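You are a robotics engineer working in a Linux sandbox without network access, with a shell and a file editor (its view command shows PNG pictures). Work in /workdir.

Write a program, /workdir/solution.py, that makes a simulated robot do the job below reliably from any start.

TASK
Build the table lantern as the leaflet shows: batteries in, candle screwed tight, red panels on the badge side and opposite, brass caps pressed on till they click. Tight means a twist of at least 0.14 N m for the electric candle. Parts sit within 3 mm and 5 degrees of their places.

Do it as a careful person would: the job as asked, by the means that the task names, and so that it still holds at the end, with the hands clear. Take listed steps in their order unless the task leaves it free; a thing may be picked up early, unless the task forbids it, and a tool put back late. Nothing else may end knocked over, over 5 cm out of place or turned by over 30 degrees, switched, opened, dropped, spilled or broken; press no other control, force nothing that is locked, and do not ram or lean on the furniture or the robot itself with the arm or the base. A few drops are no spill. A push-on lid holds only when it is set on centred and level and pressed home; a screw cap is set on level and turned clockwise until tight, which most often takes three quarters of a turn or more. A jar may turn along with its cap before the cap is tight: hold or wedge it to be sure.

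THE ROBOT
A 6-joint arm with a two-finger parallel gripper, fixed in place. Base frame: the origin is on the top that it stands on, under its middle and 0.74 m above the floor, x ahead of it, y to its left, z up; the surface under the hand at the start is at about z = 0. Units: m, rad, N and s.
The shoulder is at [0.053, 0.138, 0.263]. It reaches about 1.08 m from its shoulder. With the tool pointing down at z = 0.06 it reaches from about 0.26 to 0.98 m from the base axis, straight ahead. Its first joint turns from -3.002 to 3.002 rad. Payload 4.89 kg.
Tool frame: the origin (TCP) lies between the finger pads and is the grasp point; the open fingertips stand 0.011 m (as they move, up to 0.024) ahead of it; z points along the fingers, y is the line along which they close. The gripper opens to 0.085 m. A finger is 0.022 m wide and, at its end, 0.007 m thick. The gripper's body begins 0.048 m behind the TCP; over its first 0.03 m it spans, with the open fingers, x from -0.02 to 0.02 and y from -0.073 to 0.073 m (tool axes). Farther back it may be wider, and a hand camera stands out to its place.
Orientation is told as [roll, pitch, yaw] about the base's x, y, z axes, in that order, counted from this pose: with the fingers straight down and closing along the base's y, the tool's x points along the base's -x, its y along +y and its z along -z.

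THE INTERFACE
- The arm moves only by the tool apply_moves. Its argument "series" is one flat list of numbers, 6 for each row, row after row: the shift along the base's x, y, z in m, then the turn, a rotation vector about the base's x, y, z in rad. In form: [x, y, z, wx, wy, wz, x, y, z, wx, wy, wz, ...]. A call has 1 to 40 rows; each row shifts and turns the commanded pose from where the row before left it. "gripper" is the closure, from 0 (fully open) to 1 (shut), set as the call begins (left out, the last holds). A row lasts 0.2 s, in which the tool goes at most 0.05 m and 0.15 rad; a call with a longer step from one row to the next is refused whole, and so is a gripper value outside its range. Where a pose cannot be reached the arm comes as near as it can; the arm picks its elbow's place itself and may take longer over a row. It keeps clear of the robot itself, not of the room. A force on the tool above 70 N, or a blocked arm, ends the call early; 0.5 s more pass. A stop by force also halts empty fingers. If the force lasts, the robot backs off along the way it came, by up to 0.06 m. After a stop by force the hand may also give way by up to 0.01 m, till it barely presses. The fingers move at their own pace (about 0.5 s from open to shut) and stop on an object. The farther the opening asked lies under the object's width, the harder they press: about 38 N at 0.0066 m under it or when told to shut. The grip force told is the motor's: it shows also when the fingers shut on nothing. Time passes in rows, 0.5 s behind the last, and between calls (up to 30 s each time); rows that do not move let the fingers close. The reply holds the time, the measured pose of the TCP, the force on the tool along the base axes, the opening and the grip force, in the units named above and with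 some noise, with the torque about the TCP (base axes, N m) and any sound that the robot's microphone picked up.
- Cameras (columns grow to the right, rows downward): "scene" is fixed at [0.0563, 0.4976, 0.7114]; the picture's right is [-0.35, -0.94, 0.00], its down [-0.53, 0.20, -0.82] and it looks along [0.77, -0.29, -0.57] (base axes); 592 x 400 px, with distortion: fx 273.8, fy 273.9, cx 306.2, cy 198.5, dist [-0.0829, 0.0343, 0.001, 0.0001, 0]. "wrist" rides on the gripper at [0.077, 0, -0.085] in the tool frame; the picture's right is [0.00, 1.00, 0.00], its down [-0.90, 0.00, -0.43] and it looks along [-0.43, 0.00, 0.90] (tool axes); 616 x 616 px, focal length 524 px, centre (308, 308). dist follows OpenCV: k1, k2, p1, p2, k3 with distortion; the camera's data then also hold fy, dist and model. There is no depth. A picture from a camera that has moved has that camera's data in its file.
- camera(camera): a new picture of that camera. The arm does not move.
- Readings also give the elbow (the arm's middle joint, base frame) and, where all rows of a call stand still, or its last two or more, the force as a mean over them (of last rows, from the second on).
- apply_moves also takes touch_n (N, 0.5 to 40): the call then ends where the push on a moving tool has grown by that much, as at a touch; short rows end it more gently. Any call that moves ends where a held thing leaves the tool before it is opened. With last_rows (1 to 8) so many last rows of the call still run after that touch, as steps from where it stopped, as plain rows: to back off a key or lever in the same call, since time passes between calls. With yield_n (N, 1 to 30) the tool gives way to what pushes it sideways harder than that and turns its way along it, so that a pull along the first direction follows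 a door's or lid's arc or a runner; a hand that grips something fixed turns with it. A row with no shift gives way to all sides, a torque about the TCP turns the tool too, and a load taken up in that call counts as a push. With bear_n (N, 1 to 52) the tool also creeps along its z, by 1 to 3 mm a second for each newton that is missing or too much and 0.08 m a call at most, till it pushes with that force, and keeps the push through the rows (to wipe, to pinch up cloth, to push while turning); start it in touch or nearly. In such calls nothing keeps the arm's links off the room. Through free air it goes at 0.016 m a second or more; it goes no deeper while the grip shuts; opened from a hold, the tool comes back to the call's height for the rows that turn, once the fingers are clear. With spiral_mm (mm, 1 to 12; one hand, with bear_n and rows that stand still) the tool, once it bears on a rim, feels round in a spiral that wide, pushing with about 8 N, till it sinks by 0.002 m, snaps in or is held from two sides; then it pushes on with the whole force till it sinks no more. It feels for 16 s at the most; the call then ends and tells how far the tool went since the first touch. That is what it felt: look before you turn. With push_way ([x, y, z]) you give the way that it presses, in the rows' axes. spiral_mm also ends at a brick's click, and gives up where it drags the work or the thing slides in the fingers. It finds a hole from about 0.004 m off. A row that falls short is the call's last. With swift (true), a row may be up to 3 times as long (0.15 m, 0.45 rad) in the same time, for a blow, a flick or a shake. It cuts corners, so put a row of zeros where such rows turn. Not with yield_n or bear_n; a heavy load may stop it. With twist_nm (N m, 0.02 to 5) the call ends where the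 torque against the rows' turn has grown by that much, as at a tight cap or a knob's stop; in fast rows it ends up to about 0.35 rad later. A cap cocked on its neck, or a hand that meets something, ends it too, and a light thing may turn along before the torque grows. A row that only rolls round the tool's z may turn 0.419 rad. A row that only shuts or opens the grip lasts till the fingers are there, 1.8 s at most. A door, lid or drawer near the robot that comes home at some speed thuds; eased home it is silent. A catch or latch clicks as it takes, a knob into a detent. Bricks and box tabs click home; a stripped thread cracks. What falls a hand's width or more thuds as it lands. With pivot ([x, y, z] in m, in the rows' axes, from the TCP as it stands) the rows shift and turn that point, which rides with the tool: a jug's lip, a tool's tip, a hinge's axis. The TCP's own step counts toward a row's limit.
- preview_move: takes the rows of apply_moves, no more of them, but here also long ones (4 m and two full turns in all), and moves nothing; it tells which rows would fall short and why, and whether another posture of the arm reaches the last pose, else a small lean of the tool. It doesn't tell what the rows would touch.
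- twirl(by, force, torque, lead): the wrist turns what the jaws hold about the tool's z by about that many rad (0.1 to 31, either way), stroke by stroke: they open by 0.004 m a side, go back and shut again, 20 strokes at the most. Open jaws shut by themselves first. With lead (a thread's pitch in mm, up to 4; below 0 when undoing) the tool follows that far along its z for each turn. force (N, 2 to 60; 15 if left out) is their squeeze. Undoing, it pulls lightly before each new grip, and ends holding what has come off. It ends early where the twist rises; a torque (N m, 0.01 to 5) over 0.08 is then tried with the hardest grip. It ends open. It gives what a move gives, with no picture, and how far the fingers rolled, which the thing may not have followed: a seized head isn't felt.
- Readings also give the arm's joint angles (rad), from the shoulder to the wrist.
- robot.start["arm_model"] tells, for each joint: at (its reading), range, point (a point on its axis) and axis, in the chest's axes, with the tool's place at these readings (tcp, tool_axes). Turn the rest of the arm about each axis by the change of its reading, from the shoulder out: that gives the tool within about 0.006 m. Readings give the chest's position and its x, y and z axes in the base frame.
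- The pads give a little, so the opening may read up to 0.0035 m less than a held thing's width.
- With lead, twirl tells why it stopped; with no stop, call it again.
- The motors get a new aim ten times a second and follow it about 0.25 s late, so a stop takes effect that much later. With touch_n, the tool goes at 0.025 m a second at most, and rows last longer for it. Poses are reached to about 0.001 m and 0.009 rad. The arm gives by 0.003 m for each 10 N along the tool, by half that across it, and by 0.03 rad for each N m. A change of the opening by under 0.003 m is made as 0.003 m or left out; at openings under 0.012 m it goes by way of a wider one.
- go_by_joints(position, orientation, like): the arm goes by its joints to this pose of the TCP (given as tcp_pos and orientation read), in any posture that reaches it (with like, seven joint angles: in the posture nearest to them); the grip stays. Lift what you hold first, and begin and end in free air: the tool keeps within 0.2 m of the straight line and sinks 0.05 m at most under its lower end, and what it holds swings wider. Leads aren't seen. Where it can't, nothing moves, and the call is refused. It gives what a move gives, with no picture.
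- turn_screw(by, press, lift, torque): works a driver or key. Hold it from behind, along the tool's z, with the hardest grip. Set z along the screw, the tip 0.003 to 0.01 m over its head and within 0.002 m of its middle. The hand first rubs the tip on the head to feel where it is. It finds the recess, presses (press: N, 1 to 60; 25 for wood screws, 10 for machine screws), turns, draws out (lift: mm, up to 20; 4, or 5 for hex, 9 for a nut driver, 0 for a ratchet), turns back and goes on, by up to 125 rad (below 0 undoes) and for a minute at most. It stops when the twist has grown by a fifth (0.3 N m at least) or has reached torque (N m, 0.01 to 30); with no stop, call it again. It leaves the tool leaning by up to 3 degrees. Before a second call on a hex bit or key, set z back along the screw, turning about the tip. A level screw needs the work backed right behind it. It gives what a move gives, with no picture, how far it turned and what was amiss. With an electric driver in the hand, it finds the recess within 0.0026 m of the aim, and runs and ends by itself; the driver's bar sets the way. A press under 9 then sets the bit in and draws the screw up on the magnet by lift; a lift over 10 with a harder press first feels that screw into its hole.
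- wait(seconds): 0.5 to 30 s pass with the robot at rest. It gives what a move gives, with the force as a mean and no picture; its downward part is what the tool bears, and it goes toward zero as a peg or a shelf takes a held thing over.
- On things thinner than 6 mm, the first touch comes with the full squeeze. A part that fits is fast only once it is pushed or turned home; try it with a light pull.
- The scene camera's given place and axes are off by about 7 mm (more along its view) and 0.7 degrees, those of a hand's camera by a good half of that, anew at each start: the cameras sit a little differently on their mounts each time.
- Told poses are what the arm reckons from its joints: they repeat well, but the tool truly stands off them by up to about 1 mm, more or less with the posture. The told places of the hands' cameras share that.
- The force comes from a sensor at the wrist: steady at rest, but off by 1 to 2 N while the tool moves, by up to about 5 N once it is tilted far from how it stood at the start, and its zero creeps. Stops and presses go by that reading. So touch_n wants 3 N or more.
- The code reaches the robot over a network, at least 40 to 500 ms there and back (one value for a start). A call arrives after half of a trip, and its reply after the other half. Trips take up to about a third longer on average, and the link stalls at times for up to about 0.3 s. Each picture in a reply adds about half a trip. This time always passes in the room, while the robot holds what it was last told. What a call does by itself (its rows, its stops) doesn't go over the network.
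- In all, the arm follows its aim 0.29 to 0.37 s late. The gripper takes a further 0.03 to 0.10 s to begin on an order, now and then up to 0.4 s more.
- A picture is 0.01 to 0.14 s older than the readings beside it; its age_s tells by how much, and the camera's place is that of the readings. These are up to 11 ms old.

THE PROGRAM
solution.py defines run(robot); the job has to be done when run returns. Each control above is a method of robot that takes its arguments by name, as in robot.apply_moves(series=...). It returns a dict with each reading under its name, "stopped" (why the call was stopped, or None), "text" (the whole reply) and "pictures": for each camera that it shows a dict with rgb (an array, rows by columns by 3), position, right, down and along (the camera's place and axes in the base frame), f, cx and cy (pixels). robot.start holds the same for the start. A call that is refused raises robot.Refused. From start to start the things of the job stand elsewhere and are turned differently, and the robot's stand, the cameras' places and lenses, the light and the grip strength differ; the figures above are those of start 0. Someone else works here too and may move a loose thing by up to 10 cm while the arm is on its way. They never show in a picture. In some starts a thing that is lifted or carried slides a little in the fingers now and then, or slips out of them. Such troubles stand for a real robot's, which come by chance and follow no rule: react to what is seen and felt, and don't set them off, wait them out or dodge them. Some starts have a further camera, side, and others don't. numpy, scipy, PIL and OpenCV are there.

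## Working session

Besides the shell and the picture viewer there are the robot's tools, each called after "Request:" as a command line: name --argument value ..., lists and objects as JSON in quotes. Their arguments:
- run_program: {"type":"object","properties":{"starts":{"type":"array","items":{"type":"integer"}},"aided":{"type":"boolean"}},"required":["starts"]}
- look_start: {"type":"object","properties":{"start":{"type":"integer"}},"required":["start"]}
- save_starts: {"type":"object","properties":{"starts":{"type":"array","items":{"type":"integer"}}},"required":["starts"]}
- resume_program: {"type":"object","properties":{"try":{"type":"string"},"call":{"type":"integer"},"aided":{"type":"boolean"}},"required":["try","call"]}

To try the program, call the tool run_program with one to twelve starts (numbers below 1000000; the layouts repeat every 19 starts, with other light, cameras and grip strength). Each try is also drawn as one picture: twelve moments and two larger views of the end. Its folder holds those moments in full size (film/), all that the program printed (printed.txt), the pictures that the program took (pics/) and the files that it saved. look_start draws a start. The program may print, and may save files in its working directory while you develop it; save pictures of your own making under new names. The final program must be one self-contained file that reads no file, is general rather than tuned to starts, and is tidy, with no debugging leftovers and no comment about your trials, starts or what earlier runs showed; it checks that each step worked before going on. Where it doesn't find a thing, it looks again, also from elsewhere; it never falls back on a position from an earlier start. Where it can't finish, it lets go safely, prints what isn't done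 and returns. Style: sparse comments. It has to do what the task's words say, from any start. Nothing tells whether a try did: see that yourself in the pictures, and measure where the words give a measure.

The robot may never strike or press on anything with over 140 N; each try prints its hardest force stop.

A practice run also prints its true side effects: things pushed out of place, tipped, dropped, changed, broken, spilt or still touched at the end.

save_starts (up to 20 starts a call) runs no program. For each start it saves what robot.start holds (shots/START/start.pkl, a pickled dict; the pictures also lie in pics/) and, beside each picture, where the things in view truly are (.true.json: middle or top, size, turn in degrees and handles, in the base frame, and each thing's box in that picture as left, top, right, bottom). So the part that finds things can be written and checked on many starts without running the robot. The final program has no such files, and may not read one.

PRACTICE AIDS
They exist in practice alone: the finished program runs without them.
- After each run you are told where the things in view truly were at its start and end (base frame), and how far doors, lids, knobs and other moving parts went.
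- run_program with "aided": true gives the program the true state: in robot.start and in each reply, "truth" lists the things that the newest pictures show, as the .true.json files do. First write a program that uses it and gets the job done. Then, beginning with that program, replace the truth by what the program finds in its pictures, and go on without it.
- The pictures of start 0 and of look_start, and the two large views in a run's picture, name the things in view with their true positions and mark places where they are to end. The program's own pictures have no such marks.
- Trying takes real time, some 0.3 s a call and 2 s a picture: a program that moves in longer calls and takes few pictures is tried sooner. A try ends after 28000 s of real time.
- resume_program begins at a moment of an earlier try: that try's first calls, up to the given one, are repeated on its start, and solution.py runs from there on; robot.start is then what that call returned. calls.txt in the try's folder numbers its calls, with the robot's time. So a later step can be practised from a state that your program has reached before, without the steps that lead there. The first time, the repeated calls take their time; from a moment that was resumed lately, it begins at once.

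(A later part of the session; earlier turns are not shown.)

```bash
cd /workdir && cat src/a_geom.py src/b_parts.py
```

```text
"""Builds the table lantern, finding every part with the wrist camera."""
import functools
import itertools

import cv2
import numpy as np
from scipy import fft
from scipy.spatial.distance import cdist
from scipy.spatial.transform import Rotation

PI = np.pi
MM = 1e-3
EX, EY, EZ = np.eye(3)
DOWN = np.diag([-1.0, 1.0, -1.0])


# ---------------------------------------------------------------- poses

def rot(vector):
    return cv2.Rodrigues(np.asarray(vector, float))[0]


def rotvec(matrix):
    return Rotation.from_matrix(matrix).as_rotvec()


def pose(position=(0, 0, 0), axes=None):
    T = np.eye(4)
    T[:3, 3] = position
    if axes is not None:
        T[:3, :3] = axes
    return T


def turned(axis, angle):
    return pose(axes=rot(axis * angle))


def level(x, y, z, yaw=0.0):
    return pose((x, y, z), rot(EZ * yaw))


def shifted(T, by):
    return pose(T[:3, 3] + by, T[:3, :3])


def inverse(T):
    return pose(-T[:3, :3].T @ T[:3, 3], T[:3, :3].T)


def carry(T, points):
    return np.asarray(points) @ T[:3, :3].T + T[:3, 3]


def unit(v):
    return v / np.maximum(np.linalg.norm(v, axis=-1, keepdims=True), 1e-12)


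def heading(v):
    return np.arctan2(v[1], v[0])


def wrap(angle, period=2 * PI):
    return (angle + period / 2) % period - period / 2


def apart(A, B):
    """Distance and angle between two poses."""
    cosine = (np.sum(A[:3, :3] * B[:3, :3]) - 1) / 2
    return np.linalg.norm(A[:3, 3] - B[:3, 3]), np.arccos(np.clip(cosine, -1, 1))


def between(A, B, steps):
    turn = rotvec(B[:3, :3] @ A[:3, :3].T)
    return [pose(A[:3, 3] + (B[:3, 3] - A[:3, 3]) * t, rot(turn * t) @ A[:3, :3])
            for t in np.arange(1, steps + 1) / steps]


# ---------------------------------------------------------------- shapes

class Shape:
    """Visible edges and solid bodies of a thing. Built in mm, kept in m."""

    def __init__(self, spacing=4.0, berth=0.0, least=2):
        self.spacing, self.least = spacing, least
        self.berth = berth * MM
        self.edges = np.zeros((0, 4, 3))
        self.rings = np.zeros((0, 3))
        self.boxes = []
        self.drums = []

    def _add(self, points, tangents, face, other):
        rows = np.stack(np.broadcast_arrays(points * MM, tangents, face, other), axis=1)
        self.edges = np.concatenate([self.edges, rows])

    def _marks(self, length, least):
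        n = max(least, int(length / self.spacing + 0.37))
        return (np.arange(n) + 0.75) / (n + 0.5)

    def line(self, a, b, face, other=None):
        a, b = np.array(a, float), np.array(b, float)
        t = self._marks(np.linalg.norm(b - a), self.least)[:, None]
        self._add(a + (b - a) * t, unit(b - a), face, face if other is None else other)
        return self

    def patch(self, centre, u, v):
        """A rectangle with half sides u and v, seen from the side of u x v."""
        c, u, v = (np.array(a, float) for a in (centre, u, v))
        corners = [c - u - v, c + u - v, c + u + v, c - u + v]
        for k in range(4):
            self.line(corners[k - 1], corners[k], unit(np.cross(u, v)))
        return self

    def circle(self, centre, radius, face=1, rim=False):
        n = max(14, int(2 * PI * radius / self.spacing))
        a = np.arange(n) * 2 * PI / n
        out = np.c_[np.cos(a), np.sin(a), 0 * a]
        self._add(centre + radius * out, np.cross(EZ, out), EZ * face, out if rim else EZ * face)
        return self

    def solid(self, low, high):
        self.boxes.append((np.array(low) * MM, np.array(high) * MM))
        return self

    def block(self, low, high, foot=True):
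        ends = np.array([low, high], float)
        for k, s, t in itertools.product(range(3), (0, 1), (0, 1)):
            i, j = (k + 1) % 3, (k + 2) % 3
            a, b = ends.copy()
            a[i] = b[i] = ends[s, i]
            a[j] = b[j] = ends[t, j]
            if foot or b[2] > low[2]:
                self.line(a, b, np.eye(3)[i] * (2 * s - 1), np.eye(3)[j] * (2 * t - 1))
        return self.solid(low, high)

    def lathe(self, profile):
        """The outline of a body turned about z, from (z, radius) pairs."""
        for (z0, r0), (z1, r1) in zip(profile, profile[1:]):
            t = self._marks(np.hypot(z1 - z0, r1 - r0), 1)
            rows = np.c_[(z0 + (z1 - z0) * t) * MM, (r0 + (r1 - r0) * t) * MM, 0 * t + (r1 - r0) / (z1 - z0)]
            self.rings = np.concatenate([self.rings, rows])
        return self

    def drum(self, z0, z1, radius):
        self.drums.append((z0 * MM, z1 * MM, radius * MM))
        return self

    def outline(self, eye):
        """Edge points, their tangents and whether they face the eye."""
        points, tangents = self.edges[:, 0], self.edges[:, 1]
        sight = unit(eye - points)
        a, b = (np.sum(sight * self.edges[:, k], axis=1) for k in (2, 3))
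        parts = [(points, tangents, np.maximum(a, b) > 0.06)]
        z, r, slope = self.rings.T
        cosine = (r + slope * (eye[2] - z)) / max(np.hypot(eye[0], eye[1]), 1e-6)
        for side in (-1, 1):
            angle = heading(eye) + side * np.arccos(np.clip(cosine, -1, 1))
            rim = np.c_[r * np.cos(angle), r * np.sin(angle), z]
            normal = np.c_[np.cos(angle), np.sin(angle), -slope]
            parts.append((rim, unit(np.cross(eye - rim, normal)), np.abs(cosine) < 0.98))
        return [np.concatenate(p) for p in zip(*parts)]

    def hides(self, eye, points, grow):
        """Which points lie behind the bodies, each grown by that much."""
        ray = points - eye
        ray = np.where(np.abs(ray) < 1e-9, 1e-9, ray)
        hidden = np.zeros(len(points), bool)
        for low, high in self.boxes:
            a, b = (low - grow - eye) / ray, (high + grow - eye) / ray
            enter, leave = np.minimum(a, b).max(1), np.maximum(a, b).min(1)
            hidden |= (enter < leave) & (enter < 1) & (leave > 0)
        for z0, z1, radius in self.drums:
            a, b = (z0 - grow - eye[2]) / ray[:, 2], (z1 + grow - eye[2]) / ray[:, 2]
            square = np.sum(ray[:, :2] ** 2, axis=1)
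            middle = -(ray[:, :2] @ eye[:2]) / square
            half = np.sqrt(np.maximum(middle ** 2 - (eye[:2] @ eye[:2] - (radius + grow) ** 2) / square, 0))
            enter = np.maximum(np.minimum(a, b), middle - half)
            leave = np.minimum(np.maximum(a, b), middle + half)
            hidden |= (enter < leave) & (enter < 1) & (leave > 0)
        return hidden

    def distance(self, points):
        """Signed distance of points from the bodies."""
        gaps = [np.maximum(low - points, points - high) for low, high in self.boxes]
        for z0, z1, radius in self.drums:
            gaps.append(np.c_[np.hypot(points[:, 0], points[:, 1]) - radius,
                              np.maximum(z0 - points[:, 2], points[:, 2] - z1)])
        each = [np.linalg.norm(np.maximum(g, 0), axis=1) + np.minimum(g.max(1), 0) for g in gaps]
        return np.min(each, axis=0) - self.berth

    def bounds(self):
        ends = [e for box in self.boxes for e in box]
        ends += [e for z0, z1, r in self.drums for e in ((-r, -r, z0), (r, r, z1))]
        return np.min(ends, axis=0), np.max(ends, axis=0)

    def radius(self):
        return np.linalg.norm(self.bounds[1] - self.bounds[0]) / 2

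    def cloud(self):
        """Points spread over the bodies."""
        points = []
        for low, high in self.boxes:
            points += itertools.product(*[np.linspace(a, b, 2 + int((b - a) / 0.018)) for a, b in zip(low, high)])
        for z0, z1, r in self.drums:
            points += [(r * np.cos(a), r * np.sin(a), z) for a in np.arange(8) * PI / 4 for z in np.linspace(z0, z1, 3)]
        return np.array(points)


CORNERS = ((-1, -1), (1, -1), (1, 1), (-1, 1))


def base_shape():
    s = Shape(3.5).patch((0, 0, 35), 75 * EX, 75 * EY).solid((-75, -75, 0), (75, 75, 35))
    s.solid((-78, -78, 0), (78, 78, 10)).circle((0, 0, 55), 19.65).drum(35, 55, 19.5)
    for a, b in CORNERS:
        s.patch((58 * a, 58 * b, 35), 6.05 * EX, 6.05 * EY)
    for a in (-1, 1):
        s.patch((8.35 * a, 0, 55), 7.27 * EX, 7.27 * EY)
    return s


def frame_shape():
    s = Shape().block((-47.3, -6.3, 39), (47.3, 6.3, 50.4)).patch((0, 0, 12), 73 * EX, 73 * EY)
    s.solid((-47, -6, 0), (47, 6, 12))
    for a in (-1, 1):
        s.patch((0, 26.5 * a, 12), 47 * EX, 20.5 * EY).solid((42 * a - 5, -6, 12), (42 * a + 5, 6, 40))
        s.solid((60 * a - 13, -73, 0), (60 * a + 13, 73, 12)).solid((-73, 60 * a - 13, 0), (73, 60 * a + 13, 12))
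    for a, b in CORNERS:
        s.circle((58 * a, 58 * b, 12), 4.5)
    return s


def post_shape():
    """The grooves open toward +x and +y."""
    s = Shape(2.5).lathe([(171, 3.9), (191.8, 3.9), (194, 1.9)]).circle((0, 0, 194), 1.9)
    s.drum(171, 191.8, 3.9).drum(171, 194, 1.9).block((-5.8, -5.8, 0), (5.8, 5.8, 21))
    g = 2.75
    section = [(-9, -9), (9, -9), (9, -g), (4, -g), (4, g), (9, g), (9, 9), (g, 9), (g, 4), (-g, 4), (-g, 9), (-9, 9)]
    for k, corner in enumerate(section):
        s.line((*section[k - 1], 171), (*corner, 171), EZ)
    s.spacing = 7
    for a, b in CORNERS:
        s.line((9 * a, 9 * b, 21), (9 * a, 9 * b, 171), a * EX, b * EY)
    for a in (-g, g):
        s.line((9, a, 21), (9, a, 171), EX).line((a, 9, 21), (a, 9, 171), EY)
    return s.solid((-9, -9, 21), (9, 9, 171))


def candle_shape():
    s = Shape(3).lathe([(0, 24), (68.5, 24)]).lathe([(70, 3), (78, 5.6), (94.5, 0.7)])
    s.circle((0, 0, 0), 24, -1, True).circle((0, 0, 0), 20, -1).circle((0, 0, 70), 23, 1, True)
    return s.drum(0, 68.5, 24).drum(0, 70, 22.5).drum(70, 86, 3).drum(70, 95, 0.6)


def cap_shape():
    dome = [(12.2 + 8.9 * np.sin(a), 8.9 * np.cos(a)) for a in np.linspace(0, 1.55, 12)]
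    s = Shape(1.5).lathe([(0, 8.9)] + dome).circle((0, 0, 0), 8.9, -1, True).circle((0, 0, 0), 4, -1)
    return s.circle((0, 0, 12), 8.9, 0, True).drum(0, 13, 8.9).drum(0, 18, 6.5).drum(0, 20.7, 2.5)


def battery_shape():
    s = Shape(1.6).lathe([(0, 7.05), (49, 7.05)]).circle((0, 0, 0), 7, -1, True).circle((0, 0, 49.3), 7, 1, True)
    return s.circle((0, 0, 35), 7.05, 0, True).drum(0, 49.3, 7).drum(0, 50.5, 2.7)


def leaflet_shape():
    """The sheet leans back from its lower edge on the x axis toward +y."""
    low, high = np.array([0, 0, 5]), np.array([0, 149, 264])
    s = Shape(8, berth=4).patch((low + high) / 2, 210 * EX, (high - low) / 2)
    s.line(high - 210 * EX, high + 210 * EX, EZ)
    for t in np.arange(1, 11) / 10:
        s.solid((-209, 149 * t + 1, 0), (209, 175 if t < 0.15 else 153, 4 + 259 * t))
    return s


def slab(length, width, height, spacing=4.0, foot=True):
    return Shape(spacing, least=9 if foot else 2).block((-length / 2, -width / 2, 0), (length / 2, width / 2, height), foot)


SHAPES = {
    "base": base_shape(), "frame": frame_shape(), "post": post_shape(), "candle": candle_shape(),
    "cap": cap_shape(), "battery": battery_shape(), "leaflet": leaflet_shape(),
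    "panel": slab(107, 5, 112), "strip": slab(107, 5, 37, 3),
    "post rack": slab(210, 40, 26, 5, False), "panel rack": slab(210, 128, 18, 5, False),
    "strip rack": slab(210, 128, 14, 5, False), "holder": slab(80, 32, 16, 4, False),
}


class Assembly(Shape):
    """Shapes at their seats, as one."""

    def __init__(self, members):
        super().__init__()
        self.members = [(shape, seat, inverse(seat)) for shape, seat in members]
        self.bounds = members[0][0].bounds

    def outline(self, eye):
        parts = []
        for shape, seat, back in self.members:
            points, tangents, facing = shape.outline(carry(back, eye))
            parts.append((carry(seat, points), tangents @ seat[:3, :3].T, facing))
        return [np.concatenate(p) for p in zip(*parts)]

    def hides(self, eye, points, grow):
        return np.any([shape.hides(carry(back, eye), carry(back, points), grow) for shape, _, back in self.members], 0)


class Thing:
    def __init__(self, kind, place):
        self.kind, self.shape, self.pose = kind, SHAPES[kind], place
        self.rack = None
        self.seat = None
        self.redness = 0.0

    @property
    def racked(self):
        return self.rack is not None and self.upright and apart(self.rack, self.pose)[0] < 0.006

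    @property
    def centre(self):
        return carry(self.pose, np.mean(self.shape.bounds, axis=0))

    @property
    def upright(self):
        return self.pose[2, 2] > 0.9


def fingertip(width):
    """How far the fingertips stand ahead of the TCP at this opening."""
    return np.sqrt(0.057 ** 2 - (width / 2 - 0.0061) ** 2) - 0.0327


@functools.cache
def hand_shape(width):
    """What the fingers hide from the camera at an opening given in mm."""
    s, tip = Shape(), fingertip(width * MM) / MM
    for side in (-1, 1):
        for x, inner, outer, back, front in ((11, 1, 7, 38, 0), (12, 3, 14, 45, 7), (19, 1, 32, 90, 40)):
            y = sorted((side * (width / 2 + inner), side * (width / 2 + outer)))
            s.solid((-x, y[0], tip - back), (x, y[1], tip - front))
    return s
```

```bash
cd /workdir && cat src/c_vision.py src/d_scene.py
```

```text
# ---------------------------------------------------------------- vision

class Lens:
    """How the wrist camera truly sits, relative to its told place, and its colour cast."""

    def __init__(self):
        self.error = np.eye(4)
        self.cast = np.zeros(3, np.float32)


def told_pose(picture):
    u, _, v = np.linalg.svd(np.c_[picture["right"], picture["down"], picture["along"]])
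    return pose(picture["position"], u @ v)


def gradients(image):
    return [cv2.Sobel(image, cv2.CV_32F, *order, scale=1 / 8) for order in ((1, 0), (0, 1))]


def edge_field(image, blur, floor):
    """Edge directions as doubled angles, with a length near 1 on any clear edge."""
    gx, gy = gradients(cv2.GaussianBlur(np.log(image + np.float32(15)), (0, 0), blur))
    xx, yy, xy = (gx * gx).sum(2), (gy * gy).sum(2), (gx * gy).sum(2)
    return np.dstack([xx - yy, 2 * xy]) / (xx + yy + floor ** 2)[..., None]


def sample(image, pixels):
    grid = np.asarray(pixels, np.float32)
    flat = grid.reshape(grid.shape[0], -1, 2)
    found = cv2.remap(image, flat, None, cv2.INTER_LINEAR, borderMode=cv2.BORDER_REPLICATE)
    return found.reshape(grid.shape[:-1] + image.shape[2:])


class View:
    def __init__(self, picture, lens, tool, width):
        self.rgb = np.ascontiguousarray(picture["rgb"], np.uint8)
        self.told, self.lens, self.tool = told_pose(picture), lens, tool
        self.hand = hand_shape(round(width / MM))
        self.focal = picture["f"]
        self.middle = np.array([picture["cx"], picture["cy"]]) - 0.5
        self.size = np.array(self.rgb.shape[1::-1])

    @property
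    def pose(self):
        return self.told @ self.lens.error

    def smooth(self):
        return cv2.GaussianBlur(self.rgb.astype(np.float32), (0, 0), 0.7)

    def slopes(self):
        return gradients(self.smooth)

    def field(self):
        return edge_field(self.rgb, 1.5, 0.04)

    def logs(self):
        return np.log(cv2.GaussianBlur(self.smooth, (0, 0), 0.8) + 6)

    @property
    def tints(self):
        """Log colours with the table's own colour taken out."""
        return self.logs - self.lens.cast

    def project(self, points):
        local = carry(inverse(self.pose), points)
        return local[..., :2] / np.maximum(local[..., 2:], 1e-3) * self.focal + self.middle

    def hit(self, pixel, z):
        T = self.pose
        ray = T[:3, :3] @ np.r_[(pixel - self.middle) / self.focal, 1]
        return T[:3, 3] + ray * (z - T[2, 3]) / min(ray[2], -1e-3)

    def sees(self, points, things=()):
        eye, pixels = self.pose[:3, 3], self.project(points)
        seen = np.all((pixels > 3) & (pixels < self.size - 4), axis=1)
        if seen.any():
            back, rest = inverse(self.tool), points[seen]
            seen[seen] = ~self.hand.hides(carry(back, eye), carry(back, rest), 0.0012) & ~covered(eye, rest, things)
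        return seen


def covered(eye, points, things):
    hidden = np.zeros(len(points), bool)
    middle = points.mean(0)
    sight, spread = middle - eye, np.linalg.norm(points - middle, axis=1).max()
    for thing in things:
        off = thing.centre - eye
        if np.linalg.norm(off - sight * np.clip(off @ sight / (sight @ sight), 0, 1)) < spread + thing.shape.radius:
            back = inverse(thing.pose)
            hidden |= thing.shape.hides(carry(back, eye), carry(back, points), 0.001)
    return hidden


def visible_edges(shape, T, view, things):
    """Edge points in the room, their pixels and their normals in the picture."""
    eye = carry(inverse(T), view.pose[:3, 3])
    points, tangents, facing = shape.outline(eye)
    keep = facing & ~shape.hides(eye, points, -0.0003)
    points, tangents = carry(T, points[keep]), tangents[keep] @ T[:3, :3].T
    keep = view.sees(points, things)
    points, tangents = points[keep], tangents[keep]
    pixels = view.project(points)
    along = unit(view.project(points + 1e-4 * tangents) - pixels)
    return points, pixels, along[:, ::-1] * (1, -1)


def likeness(shape, T, views, things, shifts):
    """A quick, tolerant measure of how well the pictures show the shape at each shift."""
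    total, count = np.zeros(len(shifts)), 10
    for view in views:
        points, _, n = visible_edges(shape, T, view, things)
        if len(points):
            field = sample(view.field, view.project(points + shifts[:, None]))
            total += np.sum(field * np.c_[n[:, 0] ** 2 - n[:, 1] ** 2, 2 * n[:, 0] * n[:, 1]], axis=(1, 2))
            count += len(points)
    return total / count


def likeliest(shape, poses, views, things, span=0.0, step=0.002, axes=(EX, EY)):
    """The poses, each shifted to suit the pictures, the best first."""
    marks = np.arange(-round(span / step), round(span / step) + 1) * step
    shifts = np.array(list(itertools.product(marks, repeat=len(axes)))) @ np.array(axes)
    scores = [likeness(shape, T, views, things, shifts) for T in poses]
    return [shifted(poses[k], shifts[scores[k].argmax()]) for k in np.argsort([-s.max() for s in scores])]


def tint_at(points, views, things):
    """The tints of all these points, from every view that shows them."""
    return np.concatenate([sample(v.tints, v.project(points))[v.sees(points, things)] for v in views])


def nearby_edges(view, pixels, normals, reach):
    """Offsets and weights of the picture's edges along each normal."""
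    steps = np.arange(-reach - 1, reach + 2)
    line = pixels[:, None] + normals[:, None] * steps[:, None]
    gx, gy = (sample(g, line) for g in view.slopes)
    nx, ny = normals[:, 0, None, None], normals[:, 1, None, None]
    across, along = np.linalg.norm(gx * nx + gy * ny, axis=2), np.linalg.norm(gx * ny - gy * nx, axis=2)
    a, b, c = across[:, :-2], across[:, 1:-1], across[:, 2:]
    contrast = b / (sample(view.smooth, line)[:, 1:-1].mean(2) + 30)
    peak = (b >= a) & (b > c) & (b > 1.6 * along[:, 1:-1]) & (contrast > 0.025)
    offsets = steps[1:-1] + np.where(peak, 0.5 * (a - c) / np.minimum(a - 2 * b + c, -1e-6), 0)
    return offsets, peak * contrast ** 2 / (contrast ** 2 + 0.06 ** 2)


class Fit:
    def __init__(self, place, score, count):
        self.pose, self.score, self.count = place, score, count


def fit(shape, T, views, spread, things=(), pivot=None, reach=0.004, lens=None):
    """Moves the shape until its edges lie on the pictures' edges.

    spread is the expected error along and about the axes of the pivot pose.
    With a lens, the camera's mounting error is solved for as well.
    """
    if pivot is None:
        pivot = pose(carry(T, np.mean(shape.bounds, axis=0)))
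    spread = np.r_[spread, [0.005] * 3 + [0.01] * 3] if lens else np.array(spread, float)
    moved = np.zeros(len(spread))
    for share in (1, 0.6, 0.35, 0.2, 0, 0):
        rows, offsets, weights, scales = [], [], [], []
        for view in views:
            points, pixels, normals = visible_edges(shape, T, view, things)
            if not len(points):
                continue
            C = view.pose
            local = carry(inverse(C), points)
            pull = np.c_[normals, -np.sum(normals * local[:, :2], axis=1) / local[:, 2]] * view.focal / local[:, 2:]
            pull = pull @ C[:3, :3].T
            frames = [(pivot, 1), (C, -1)] if lens else [(pivot, 1)]
            rows.append(np.hstack([s * np.c_[pull @ F[:3, :3], np.cross(points - F[:3, 3], pull) @ F[:3, :3]]
                                   for F, s in frames]) * spread)
            span = int(np.clip(share * reach * view.focal / np.median(local[:, 2]), 2, 30))
            for found, store in zip(nearby_edges(view, pixels, normals, span), (offsets, weights)):
                store.append(np.pad(found, ((0, 0), (0, 61 - found.shape[1]))))
            scales.append(np.full(len(points), span))
        if sum(map(len, rows)) < 8:
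            return Fit(T, 0.0, 0)
        J, offsets, weights, scales = map(np.concatenate, (rows, offsets, weights, scales))
        best = np.argsort(-weights, axis=1)[:, :5]
        offsets, weights = (np.take_along_axis(a, best, 1) for a in (offsets, weights))
        step, index = np.zeros(len(spread)), np.arange(len(J))
        for narrowing in (0.7, 0.6, 0.5, 0.4, 0.35, 0.35):
            width = scales * narrowing
            belief = weights * np.exp(-0.5 * ((offsets - (J @ step)[:, None]) / width[:, None]) ** 2)
            chosen = belief.argmax(1)
            w = belief[index, chosen] / (1 + width)
            step = np.linalg.solve((J.T * w) @ J + np.eye(len(step)), (J.T * w) @ offsets[index, chosen] - moved)
        moved += step
        step = step * spread
        after = pivot @ pose(step[:3], rot(step[3:6]))
        T, pivot = after @ inverse(pivot) @ T, after
        if lens:
            lens.error = lens.error @ pose(step[6:9], rot(step[9:]))
    return Fit(T, float(np.mean(np.max(weights * np.exp(-0.5 * (offsets / 1.1) ** 2), axis=1))), len(J))


ON_TABLE = (0.01, 0.01, 0, 0, 0, 0.2)


class Plan:
    """The edges of several views, laid onto level planes."""
    CELL = 0.002

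    def __init__(self, views, low, high):
        self.views, self.low = views, np.array(low)
        self.size = [fft.next_fast_len(int(n), True) for n in (np.array(high) - low)[::-1] / self.CELL]
        self.layers = {}

    def layer(self, z):
        key = round(z / MM)
        if key not in self.layers:
            total, count = 0, 0.5
            for view in self.views:
                C = inverse(view.pose)
                K = np.array([[view.focal, 0, view.middle[0]], [0, view.focal, view.middle[1]], [0, 0, 1]])
                H = K @ np.c_[C[:3, :2] * self.CELL, carry(C, (*self.low, z))]
                flat = cv2.warpPerspective(view.smooth, H, self.size[::-1], borderMode=cv2.BORDER_REPLICATE,
                                           flags=cv2.INTER_LINEAR | cv2.WARP_INVERSE_MAP)
                y, x = np.mgrid[2:self.size[0]:4, 2:self.size[1]:4]
                spots = np.c_[self.low + np.c_[x.ravel(), y.ravel()] * self.CELL, np.full(x.size, z)]
                seen = cv2.erode(view.sees(spots).reshape(x.shape).astype(np.float32), None)
                seen = cv2.resize(seen, self.size[::-1])[..., None]
                total, count = total + seen * edge_field(flat, 0.9, 0.06), count + seen
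            self.layers[key] = fft.rfft2(total / count, axes=(0, 1))
        return self.layers[key]

    def matches(self, shape, rest, turn, count):
        """The likeliest places of a shape that rests in this way, turned by up to that much."""
        eye = carry(inverse(rest), 9 * EZ)
        points, tangents, facing = shape.outline(eye)
        facing &= ~shape.hides(eye, points, -0.0003)
        points, tangents = carry(rest, points), tangents @ rest[:3, :3].T
        keep = facing & (np.abs(tangents[:, 2]) < 0.1)
        points, angles = points[keep], np.arctan2(tangents[keep, 1], tangents[keep, 0]) + PI / 2
        heights = np.round(points[:, 2], 3)
        levels = [z for z in np.unique(heights) if np.mean(heights == z) > 0.12]
        best, best_yaw = np.full(self.size, -9.0), np.zeros(self.size)
        for yaw in np.arange(0, turn, max(0.005 / shape.radius, 0.035)):
            cells = np.round(points @ rot(EZ * yaw).T / self.CELL).astype(int)
            votes = np.c_[np.cos(2 * (angles + yaw)), np.sin(2 * (angles + yaw))]
            spectrum = 0
            for z in levels:
                pattern, at = np.zeros((*self.size, 2), np.float32), heights == z
                np.add.at(pattern, (-cells[at, 1] % self.size[0], -cells[at, 0] % self.size[1]), votes[at])
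                product = fft.rfft2(pattern, axes=(0, 1)) * self.layer(z)
                spectrum = spectrum + product[..., 0] + product[..., 1]
            score = fft.irfft2(spectrum, self.size) / len(points)
            best_yaw[score > best] = yaw
            best = np.maximum(best, score)
        found = []
        for _ in range(count):
            y, x = np.unravel_index(best.argmax(), best.shape)
            found.append(level(*(self.low + np.array([x, y]) * self.CELL), 0, best_yaw[y, x]) @ rest)
            cv2.circle(best, (int(x), int(y)), int(0.25 * shape.radius / self.CELL), -9.0, -1)
        return found


# ---------------------------------------------------------------- finding things

# kind of rack: what it holds and how high that stands off the table
RACKS = {"post rack": ("post", 0.005), "panel rack": ("panel", 0.004), "strip rack": ("strip", 0.004)}
RACK_SLOTS = (np.arange(4) - 1.5) * 0.055
RACK_LEAN = 0.048


def brassy(t):
    return t[..., 1] - t[..., 2] > 0.75


def green(t):
    return (t[..., 1] - t[..., 0] > 0.16) & (t[..., 1] - t[..., 2] > 0.03)


def creamy(t):
    return (t[..., 1] > 0.35) & (t[..., 0] - t[..., 2] > 0.08) & (t[..., 0] - t[..., 2] < 0.6)


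def lying(axis, angle, height):
    return pose((0, 0, height * MM), rot(axis * angle))


# the ways in which a thing can rest on the table
RESTS = {
    "base": [pose()], "frame": [pose()], "holder": [pose()], "leaflet": [pose()],
    "battery": [pose(), lying(EY, PI / 2, 7.1)],
    "candle": [pose(), lying(EY, PI / 2, 24)],
    "cap": [pose(), lying(EY, PI / 2, 9)],
    "post": [lying(EY, PI / 2, 9)],
    "strip": [lying(EX, PI / 2, 2.6)],
    "panel": [lying(EX, PI / 2, 2.6)],
}
# the colour that gives a round thing away, and how far up its axis it lies
CUES = {"battery": [(green, 0.017)], "cap": [(brassy, 0.009)], "candle": [(brassy, 0.08), (creamy, 0.035)]}


class Scene:
    def __init__(self):
        self.things = []
        self.z = 0.0

    def all(self, kind):
        return [t for t in self.things if t.kind == kind]

    def but(self, *left_out):
        return [t for t in self.things if t not in left_out]

    def find_base(self, plan):
        shape, fits = SHAPES["base"], []
        for z in np.arange(-0.04, 0.061, 0.02):
            for T in plan.matches(shape, level(0, 0, z), PI / 2, 2):
                fits += [fit(shape, T @ turned(EZ, a), plan.views, (0.01, 0.01, 0.01, 0, 0, 0.1), reach=0.008)
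                         for a in (0, PI / 2)]
        best = max(fits, key=lambda f: f.score * (f.count > 150))
        return Thing("base", best.pose) if best.score > 0.5 else None

    def rack_load(self, kind, T):
        part, foot = RACKS[kind]
        return [Thing(part, T @ level(x, 0, foot, PI / 2)) for x in RACK_SLOTS]

    def find_rack(self, kind, plan):
        """Adds the rack and the four parts in it."""
        shape, (part, foot) = SHAPES[kind], RACKS[kind]
        pattern = slab(*(shape.bounds[1] - shape.bounds[0]) / MM, 5, False)
        top = (foot + SHAPES[part].bounds[1][2]) / MM
        for x in RACK_SLOTS / MM:
            if part == "post":
                pattern.patch((x, 0, top - 23), 9 * EX, 9 * EY)
            for off in {"post": (), "panel": (-5, 5), "strip": (-2, 2)}[part]:
                pattern.line((x + off, -53, top), (x + off, 53, top), EZ)
        best, choice = 0.0, None
        for T in plan.matches(pattern, level(0, 0, self.z), PI, 6):
            views = showing(plan.views, T[:3, 3], shape.radius)
            found = fit(shape, T, views, ON_TABLE, self.things + self.rack_load(kind, T), reach=0.008)
            rack, load = Thing(kind, found.pose), self.rack_load(kind, found.pose)
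            fits = [self.fit_racked(t, views, self.things + [rack] + [o for o in load if o is not t]) for t in load]
            score = min(found.score, np.mean([f.score for f in fits]))
            if score > best and self.room_for(rack):
                best, choice = score, (rack, load, fits)
        if best > 0.33:
            rack, load, fits = choice
            for thing, found in zip(load, fits):
                thing.rack, thing.pose = thing.pose, found.pose
            self.things += [rack] + load
        return best

    @staticmethod
    def fit_racked(thing, views, others):
        slot = thing.pose if thing.rack is None else thing.rack
        if thing.kind == "post":
            T = max((slot @ turned(EZ, k * PI / 2) for k in range(4)), key=lambda T: groove_evidence(T, views, others))
            return fit(thing.shape, T, views, (0.001, 0.001, 0.0005, 0.008, 0.008, 0.02), others, T, 0.003)
        poses = [slot @ turned(EX, a) for a in np.linspace(-RACK_LEAN, RACK_LEAN, 5)]
        T = likeliest(thing.shape, poses, views, others, 0.001, 0.001)[0]
        return fit(thing.shape, T, views, (0.002, 0.001, 0.0005, 0.02, 0.002, 0.01), others, T, 0.002)

    def room_for(self, thing):
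        points = np.r_[carry(thing.pose, thing.shape.cloud), [thing.centre]]
        return all(o.shape.distance(carry(inverse(o.pose), points)).min() + o.shape.berth > -0.004
                   and np.linalg.norm(o.centre - thing.centre) > 0.01 for o in self.but(thing))

    def find_flat(self, kind, plan):
        """Places where the pictures show a flat-sided thing of this kind, the best first."""
        shape, fits = SHAPES[kind], []
        for rest in RESTS[kind]:
            turn = 2 * PI if kind in ("leaflet", "post") else PI
            for T in plan.matches(shape, level(0, 0, self.z) @ rest, turn, 12 if kind == "leaflet" else 5):
                views = showing(plan.views, T[:3, 3], shape.radius)
                found = fit(shape, T, views, ON_TABLE, self.things, reach=0.02 if kind == "leaflet" else 0.005)
                if found.count > 40 and (kind != "leaflet" or is_paper(found.pose, views)):
                    fits.append(found)
        return sorted(fits, key=lambda f: -f.score)

    def find_round(self, kind, views):
        """Places where the pictures show a round thing of this kind, the best first."""
        shape, fits, tried = SHAPES[kind], [], []
        for (cue, along), view in itertools.product(CUES[kind], views):
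            _, _, stats, middles = cv2.connectedComponentsWithStats(cue(view.tints).astype(np.uint8))
            for area, pixel in zip(stats[1:, cv2.CC_STAT_AREA], middles[1:]):
                for rest in RESTS[kind] if area > 12 else ():
                    anchor = carry(rest, along * EZ)
                    spot = view.hit(pixel, self.z + anchor[2])
                    size = np.sqrt(area) * np.linalg.norm(spot - view.pose[:3, 3]) / view.focal
                    if not (0.035 < size < 0.075 if cue is creamy else 0.004 < size < 0.03):
                        continue
                    if np.hypot(*spot[:2]) > 1.1 or not view.sees(spot[None], self.things)[0]:
                        continue
                    if any(r is rest and np.linalg.norm(spot - s) < 0.005 for r, s in tried):
                        continue
                    tried.append((rest, spot))
                    near = showing(views, spot, 0)[:4]
                    yaws = [0] if rest[2, 2] > 0.9 else np.arange(0, 2 * PI, min(PI / 8, 0.012 / shape.radius))
                    poses = [level(*spot, yaw) @ pose(-anchor) @ rest for yaw in yaws]
                    for T in likeliest(shape, poses, near, self.things, 0.006, 0.0015)[:3]:
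                        fits.append(fit(shape, T, near, ON_TABLE, self.things, reach=0.1 * shape.radius))
        return sorted((f for f in fits if f.count > 25), key=lambda f: -f.score)

    def add_found(self, kind, fits, wanted):
        added = []
        for found in fits:
            thing = Thing(kind, found.pose)
            if found.score > (0.25 if kind == "leaflet" else 0.5) and len(self.all(kind)) < wanted and self.room_for(thing):
                self.things.append(thing)
                added.append(thing)
        return added


def showing(views, point, radius):
    """The views that have this ball in their field, the nearest first."""
    def depth(view):
        return np.linalg.norm(point - view.pose[:3, 3])

    def inside(view):
        if not radius:
            return view.sees(point[None])[0]
        return np.all(np.abs(view.project(point) - view.middle) < view.size / 2 + radius * view.focal / depth(view))
    return sorted(filter(inside, views), key=depth)


def is_paper(T, views):
    across, up = np.meshgrid(np.linspace(-0.2, 0.2, 12), np.linspace(0.03, 0.97, 8))
    t = tint_at(carry(T, np.c_[across.ravel(), 0.149 * up.ravel(), 0.005 + 0.259 * up.ravel()]), views, ())
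    return len(t) > 30 and np.mean((t[:, 1] > -0.25) & (t[:, 0] - t[:, 2] > 0.12)) > 0.6


def groove_evidence(T, views, things):
    """Positive where a post's dark grooves show on the faces that this pose gives them."""
    total = 0.0
    heights = np.linspace(0.04, 0.165, 16)[:, None] * EZ
    for view, (face, sign) in itertools.product(views, ((EX, 1), (EY, 1), (-EX, -1), (-EY, -1))):
        if unit(carry(inverse(T), view.pose[:3, 3]) - 0.12 * EZ) @ face < 0.2:
            continue
        lanes = [carry(T, heights + 0.009 * face + off * np.cross(EZ, face)) for off in (-0.006, 0, 0.006)]
        seen = view.sees(lanes[0], things) & view.sees(lanes[2], things)
        if seen.sum() > 3:
            left, middle, right = (sample(view.logs, view.project(lane[seen]))[:, 0] for lane in lanes)
            total += sign * seen.mean() * (np.clip(np.median(np.minimum(left, right) - middle), 0, 0.5) - 0.2)
    return total
```

```bash
cd /workdir && cat src/e_arm.py src/f_worker.py
```

```text
# ---------------------------------------------------------------- the arm

SHOULDER = np.array([0.06, 0.0, 0.263])
UPPER_ARM, FOREARM, WRIST, SIDESTEP, HAND = 0.425, 0.392, 0.1, 0.134, 0.242
JOINT_LOW = np.array([-2.4, -1.0, 0.22, -1.0, 0.3, -2.98])
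JOINT_HIGH = np.array([2.0, 1.8, 2.72, 4.6, 2.84, 2.98])
OPEN = 0.085


class Trouble(Exception):
    """A step did not go as planned."""


def joints_for(T):
    """The joint angles for a tool pose with the elbow up, or None."""
    z = T[:3, 2]
    hub = T[:3, 3] - HAND * z - SHOULDER
    swing = heading(hub) - np.arcsin(min(SIDESTEP / np.hypot(hub[0], hub[1]), 1))
    ahead, left = np.array([np.cos(swing), np.sin(swing), 0]), np.array([-np.sin(swing), np.cos(swing), 0])
    pitch = np.arctan2(-z @ ahead, -z[2])
    link = np.cos(pitch) * ahead - np.sin(pitch) * EZ
    out, up = (hub - WRIST * link) @ ahead, (hub - WRIST * link)[2]
    cosine = (out ** 2 + up ** 2 - UPPER_ARM ** 2 - FOREARM ** 2) / (2 * UPPER_ARM * FOREARM)
    if abs(cosine) > 1:
        return None
    elbow = np.arccos(cosine)
    lift = np.arctan2(out, up) - np.arctan2(FOREARM * np.sin(elbow), UPPER_ARM + FOREARM * cosine)
    roll = np.arctan2(link @ T[:3, 1], -link @ T[:3, 0])
    q = np.array([swing, lift, elbow, lift + elbow - pitch, np.arccos(np.clip(z @ left, -1, 1)), roll])
    return q if np.all((JOINT_LOW < q) & (q < JOINT_HIGH)) else None


def skeleton(q):
    """The arm's left direction, its elbow, wrist and hub, and the tool pose."""
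    ahead, left = np.array([np.cos(q[0]), np.sin(q[0]), 0]), np.array([-np.sin(q[0]), np.cos(q[0]), 0])
    pitch = q[1] + q[2] - q[3]
    elbow = SHOULDER + UPPER_ARM * (np.sin(q[1]) * ahead + np.cos(q[1]) * EZ)
    wrist = elbow + FOREARM * (np.sin(q[1] + q[2]) * ahead + np.cos(q[1] + q[2]) * EZ)
    hub = wrist + SIDESTEP * left + WRIST * (np.cos(pitch) * ahead - np.sin(pitch) * EZ)
    axes = rot(EZ * q[0]) @ rot(EY * pitch) @ rot(EX * (PI / 2 - q[4])) @ DOWN @ rot(EZ * q[5])
    return left, elbow, wrist, hub, pose(hub + HAND * axes[:, 2], axes)


def tool_at(q):
    return skeleton(q)[-1]


def beads(a, b, radius, count):
    return np.c_[a + np.linspace(0, 1, count)[:, None] * (b - a), np.full(count, radius)]


def packed(low, high):
    """Balls that fill a box given in mm."""
    low, high = np.minimum(low, high) * MM, np.maximum(low, high) * MM
    r = min(high - low) / 2
    grid = [np.linspace(a + r, b - r, 1 + int(np.ceil((b - a - 2 * r) / (1.4 * r) - 0.01))) for a, b in zip(low, high)]
    return np.array([(*p, r) for p in itertools.product(*grid)] + [(*p, 0) for p in itertools.product(*zip(low, high))])


@functools.cache
def hand_balls(width):
    """The hand at an opening given in mm, as balls in the tool's frame."""
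    tip, half = fingertip(width * MM) / MM, width / 2
    boxes = [((-20, -65 - width / 10, -85), (20, 65 + width / 10, -58)), ((-20, -40, -70), (20, 40, -48)),
             ((-58, -18, -128), (-35, 18, -92)), ((40, -16, -135), (101, 16, -88))]
    for s in (-1, 1):
        boxes += [((-11, s * half, tip - 38), (11, s * (half + 7), tip)),
                  ((-12, s * (half + 3), tip - 45), (12, s * (half + 13), tip - 12)),
                  ((-17, s * (half + 2), tip - 60), (17, s * (half + 31), tip - 42)),
                  ((-19, s * half, -70), (19, s * (53 + 0.24 * width), tip - 58))]
    return np.concatenate([packed(*box) for box in boxes] + [beads(-0.11 * EZ, -0.15 * EZ, 0.042, 3)])


def body_balls(q, width, load):
    """The arm, the hand and the points that it carries, or None where the hand is too near the arm."""
    left, elbow, wrist, hub, T = skeleton(q)
    side, z = wrist + SIDESTEP * left, T[:3, 2]
    hand = np.concatenate([hand_balls(round(width / MM)), np.c_[load, np.zeros(len(load))]])
    hand = np.c_[carry(T, hand[:, :3]), hand[:, 3]]
    limbs = np.concatenate([beads(SHOULDER - 0.12 * EZ, SHOULDER, 0.08, 3),
                            beads(SHOULDER + 0.14 * left, elbow + 0.14 * left, 0.056, 13),
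                            beads(elbow + 0.15 * left, elbow + 0.01 * left, 0.06, 5),
                            beads(elbow + 0.007 * left, wrist + 0.007 * left, 0.042, 17)])
    if np.min(cdist(hand[:, :3], limbs[:, :3]) - hand[:, 3:] - limbs[:, 3]) < 0.015:
        return None
    return np.concatenate([hand, limbs, beads(wrist - 0.02 * left, side, 0.045, 5),
                           beads(side + 0.2 * (side - hub), hub, 0.045, 4), beads(hub - 0.02 * z, hub + 0.07 * z, 0.045, 3)])


def joint_line(a, b):
    """Tool poses, a row apart, that take the joints straight from a to b."""
    steps = max(1, int(np.ceil(np.abs(b - a).max() / 0.14)))
    while True:
        poses = [tool_at(a + (b - a) * t) for t in np.linspace(0, 1, steps + 1)]
        most = np.max([np.divide(apart(*pair), (0.046, 0.14)) for pair in zip(poses, poses[1:])])
        if most <= 1:
            return poses[1:]
        steps = int(steps * most) + 1


def straight(A, B, stride=0.04):
    return between(A, B, max(1, int(np.ceil(np.max(np.divide(apart(A, B), (stride, min(0.14, 8 * stride))))))))


class Space:
    """Tells where the arm may go among some things, with a given opening and load."""

    def __init__(self, things, floor, width=OPEN, load=np.zeros((0, 3))):
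        self.things = [(t.shape, inverse(t.pose), t.centre) for t in things]
        self.floor, self.width, self.load = floor, width, load

    def gaps(self, postures):
        """The clearance at each posture, or -1 all through if any cannot be taken."""
        balls = []
        for q in postures:
            balls.append(None if q is None else body_balls(q, self.width, self.load))
            if balls[-1] is None:
                return np.full(len(postures), -1.0)
        centres, radii = np.array(balls)[..., :3], np.array(balls)[..., 3]
        heights = centres[..., 2] - radii - self.floor
        gaps = np.minimum(np.minimum(5 * heights, heights + 0.005), 0.04)
        for shape, back, middle in self.things:
            near = np.sum((centres - middle) ** 2, axis=-1) < (radii + shape.radius + 0.05) ** 2
            if near.any():
                gaps[near] = np.minimum(gaps[near], shape.distance(carry(back, centres[near])) - radii[near])
        return gaps.min(1)

    def gap(self, *poses):
        """The least clearance on straight lines through these tool poses."""
        way = list(poses[:1]) + [T for pair in zip(poses, poses[1:]) for T in straight(*pair, 0.015)]
        postures = [joints_for(T) for T in way]
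        least = self.gaps(postures).min()
        return -1.0 if least > -1 and np.abs(np.diff(postures, axis=0)).max(initial=0) > 0.5 else least

    def open_between(self, a, b, room, first=1.0, last=1.0):
        """Whether the joints can go straight with this much room, or less near a tight end."""
        length = np.abs(b - a) @ (0.8, 0.8, 0.55, 0.35, 0.35, 0.1)
        t = np.linspace(0, 1, int(length / 0.02) + 4)
        need = np.minimum(np.minimum(0.6 * first + 8 * room * length * t, 0.6 * last + 8 * room * length * (1 - t)), room)
        return all(np.all(self.gaps(a + (b - a) * t[k::4, None]) > need[k::4]) for k in (2, 0, 1, 3))

    def route(self, A, B):
        """Postures that lead from one tool pose to the other, or None."""
        a, b = joints_for(A), joints_for(B)
        if a is None or b is None:
            return None
        first, last = (min(gap, 3 * gap - 0.001) for gap in self.gaps([a, b]))
        for room in (0.025, 0.012, 0.005):
            if self.open_between(a, b, room, first, last):
                return [a, b]
            leaving, coming = [], []
            for height, righted in itertools.product(self.floor + np.arange(0.16, 0.56, 0.065), (False, True)):
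                for T, q, gap, found, others in ((A, a, first, leaving, coming), (B, b, last, coming, leaving)):
                    via = raised(T, height, righted)
                    if via is None or any(np.abs(via - v).max() < 0.03 for v in found):
                        continue
                    if self.open_between(q, via, room, gap):
                        found.append(via)
                        for other in others[:-3:-1]:
                            if self.open_between(via, other, room):
                                return [a, via, other, b] if found is leaving else [a, other, via, b]
        return None


def raised(T, height, righted):
    """A posture with the tool over this pose, drawn in or out as far as the reach needs."""
    axes = T[:3, :3]
    if righted:
        axes = rot(unit(np.cross(axes[:, 2], -EZ)) * np.arccos(np.clip(-axes[2, 2], -1, 1))) @ axes
    for scale in (1, 0.97, 0.94, 0.9, 0.85, 0.78, 1.15, 1.4):
        q = joints_for(pose((*T[:2, 3] * scale, max(height, T[2, 3])), axes))
        if q is not None:
            return q
    return None


class Arm:
    def __init__(self, robot):
        self.robot, self.reading = robot, robot.start
        self.aim, self.doubt = self.tool, np.full(6, 0.3)

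    @property
    def tool(self):
        return pose(self.reading["tcp_pos"], Rotation.from_euler("xyz", self.reading["orientation"]).as_matrix() @ DOWN)

    @property
    def width(self):
        return float(np.clip(self.reading["width"], 0, OPEN))

    @property
    def force(self):
        return np.array(self.reading["contact_force"])

    def follow(self, poses, **options):
        """Sends one row for each pose. Returns why the robot stopped, if it did."""
        for first in range(0, len(poses), 40):
            way = [self.aim] + poses[first:first + 40]
            rows = [(*(B[:3, 3] - A[:3, 3]), *rotvec(B[:3, :3] @ A[:3, :3].T)) for A, B in zip(way, way[1:])]
            self.reading = self.robot.apply_moves(series=[float(v) for row in rows for v in row], **options)
            self.aim, stopped, tool = way[-1], self.reading["stopped"], self.tool
            if stopped and "row's line" in stopped:
                passed = [T for pair in zip(way, way[1:]) for T in [pair[0]] + straight(*pair, 0.0002)]
                self.aim = min(passed, key=lambda T: np.hypot(*np.multiply(apart(T, tool), (1, 0.05))))
                self.doubt += 50 * unit(np.multiply(rows[-1], (1, 1, 1, 0.05, 0.05, 0.05))) ** 2
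            elif stopped or "bear_n" in options or "yield_n" in options:
                self.lose_track()
            if stopped:
                return stopped
        return None

    def line(self, T, stride=0.04, rest=0, **options):
        return self.follow(straight(self.aim, T, stride) + [T] * rest, **options)

    def shift(self, by, stride=0.04, **options):
        return self.line(shifted(self.aim, by), stride, **options)

    def fly(self, poses, **options):
        """A move through free air, at whose end the reckoned aim is checked against the reading."""
        stopped = self.follow(poses + poses[-1:], **options)
        if stopped:
            raise Trouble(stopped)
        tool, gain = self.tool, self.doubt / (self.doubt + 1)
        self.aim = pose(self.aim[:3, 3] + gain[:3] * (tool - self.aim)[:3, 3],
                        rot(gain[3:] * rotvec(tool[:3, :3] @ self.aim[:3, :3].T)) @ self.aim[:3, :3])
        self.doubt = gain
        if apart(tool, self.aim)[0] > 0.003:
            self.lose_track()

    def lose_track(self):
        self.aim, self.doubt = self.tool, np.full(6, 50.0)

    def grip(self, width):
        self.follow([self.aim] * 2, gripper=float(np.clip(1 - width / OPEN, 0, 1)))


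# ---------------------------------------------------------------- moving and looking

CAMERA, GAZE = np.array([0.077, 0.0, -0.085]), unit(np.array([-0.43, 0.0, 0.9]))
# rings of survey poses: distance from the arm's axis, pitch of the tool, bearings in degrees
SURVEY = ((0.40, 0.44, (-50, -17, 17, 50)), (0.60, 0.12, (45, 27, 9, -9, -27, -45)))
WORK_AREA = ((0.05, -0.85), (1.05, 0.75))


def bearing(point):
    return heading(point - SHOULDER)


class Worker:
    """The arm with its camera and what is known of the things around it."""

    def __init__(self, robot):
        self.arm, self.lens, self.scene = Arm(robot), Lens(), Scene()
        self.base = None
        self.held, self.hold = None, None

    def space(self, *ignored):
        load = carry(self.hold, self.held.shape.cloud) if self.held else np.zeros((0, 3))
        return Space(self.scene.but(self.held, *ignored), self.scene.z, self.arm.width, load)

    def go(self, T):
        route = self.space().route(self.arm.aim, T)
        if route is None:
            raise Trouble("no free way for the arm")
        legs = [joint_line(a, b) for a, b in zip(route, route[1:])]
        self.arm.fly([P for leg in legs for P in leg + leg[-1:]][:-1])

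    def snap(self):
        picture = self.arm.robot.camera(camera="wrist")["pictures"]["wrist"]
        return View(picture, self.lens, self.arm.tool, self.arm.width)

    def look(self, points, distance, earlier=(), ignored=(), slant=0.0):
        """A view of the points from a free place, and from another side than the earlier views."""
        target, space, here = points.mean(0), self.space(), joints_for(self.arm.aim)
        others, options = self.scene.but(self.held, *ignored), []
        for far, lean, yaw in itertools.product((1, 1.3, 1.7), (0, 0.3, 0.6), np.arange(12) * PI / 6):
            axes = rot(EZ * bearing(target)) @ rot(-EY * lean) @ rot(EZ * yaw) @ rot(-EY * slant) @ DOWN
            eye = target - far * distance * axes @ GAZE
            T = pose(eye - axes @ CAMERA, axes)
            q = joints_for(T)
            if q is not None:
                alike = max((unit(target - v.pose[:3, 3]) @ axes @ GAZE for v in earlier), default=0)
                travel = 0 if here is None else np.abs(q - here).max()
                hidden = covered(eye, points, others).mean()
                options.append((far + lean + 0.1 * travel + 4 * hidden + 8 * max(alike - 0.8, 0), T))
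        for _, T in sorted(options, key=lambda o: o[0]):
            if space.gap(T) > 0.015 and space.route(self.arm.aim, T):
                self.go(T)
                return self.snap()
        raise Trouble("no place to look from")

    def survey(self, offset=0.0):
        """Views of the whole work area from above."""
        views = []
        self.go(tool_at(raised(self.arm.aim, 0.42, True)))
        for radius, pitch, bearings in SURVEY:
            for angle in np.radians(bearings) + offset:
                spot = SHOULDER[:2] + radius * np.array([np.cos(angle), np.sin(angle)])
                self.go(pose((*spot, 0.42), rot(EZ * angle) @ rot(EY * pitch) @ DOWN))
                views.append(self.snap())
        return views

    def feel_height(self):
        """Touches the base's top with the shut fingers and returns its height."""
        self.arm.grip(0)
        spots = [carry(self.base.pose, (0.033 * a, 0.033 * b, 0.035)) for a, b in CORNERS]
        poses = [pose(spot + (fingertip(0) + 0.012) * EZ, rot(EZ * yaw) @ DOWN)
                 for spot in spots for yaw in np.arange(8) * PI / 4]
        above = max(poses, key=self.space(self.base).gap)
        self.go(shifted(above, 0.04 * EZ))
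        self.arm.line(above)
        if not self.arm.line(shifted(above, -0.025 * EZ), 0.001, touch_n=4):
            raise Trouble("the base is not where it was seen")
        height = self.arm.tool[2, 3] - fingertip(0)
        self.arm.line(shifted(above, 0.05 * EZ))
        self.arm.grip(OPEN)
        return height

    def calibrate(self, views):
        """Learns the table's height and colour and the camera's mounting from views round the base."""
        base, close = self.base, []
        top = carry(base.pose, base.shape.edges[::8, 0])
        for _ in range(4):
            close.append(self.look(top, 0.27, close, [base]))
        for reach in (0.012, 0.003):
            base.pose = fit(base.shape, base.pose, views + close, (0.01, 0.01, 0.01, 0, 0, 0.1),
                            self.scene.but(base), reach=reach, lens=self.lens).pose
        log('seen base', desc(base.pose), self.lens.error[:3, 3] * 1e3)  # DEV
        base.pose[2, 3] = self.scene.z = self.feel_height() - 0.035
        for reach in (0.005, 0.002):
            found = fit(base.shape, base.pose, views + close, (0.01, 0.01, 0, 0.002, 0.002, 0.1),
                        self.scene.but(base), reach=reach, lens=self.lens)
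            base.pose = found.pose
        log('felt base', desc(base.pose), found.score, self.lens.error[:3, 3] * 1e3, rotvec(self.lens.error[:3, :3]) * 1e3)  # DEV
        base.pose = level(*base.pose[:3, 3], heading(base.pose[:3, 0]))
        turn = np.linspace(0, 4 * PI, 120)
        ring = carry(base.pose, np.c_[np.cos(turn), np.sin(turn), 0 * turn] * np.linspace(0.12, 0.14, 120)[:, None])
        tints = tint_at(ring, views + close, self.scene.things)
        warmth = tints[:, 0] - tints[:, 2]
        self.lens.cast = self.lens.cast + np.median(tints[warmth < np.percentile(warmth, 60)], axis=0)
        return close

    def find_large_things(self, plan):
        scene = self.scene
        scene.things, scene.z = [self.base], self.base.pose[2, 3]
        scene.add_found("leaflet", scene.find_flat("leaflet", plan), 1)
        for kind in RACKS:
            scene.find_rack(kind, plan)

    def take_stock(self):
        views = self.survey()
        plan = Plan(views, *WORK_AREA)
        self.base = self.scene.find_base(plan)
        self.find_large_things(plan)
        log('coarse', [t.kind for t in self.scene.things])  # DEV
        views += self.calibrate(views)
        plan = Plan(views, *WORK_AREA)
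        self.find_large_things(plan)
        for kind in ("frame", "holder"):
            self.scene.add_found(kind, self.scene.find_flat(kind, plan), 1)
        for kind, count in (("candle", 1), ("battery", 2), ("cap", 4)):
            self.scene.add_found(kind, self.scene.find_round(kind, views), count)
        log('\n'.join(t.kind + ' ' + desc(t.pose) for t in self.scene.things))  # DEV
```

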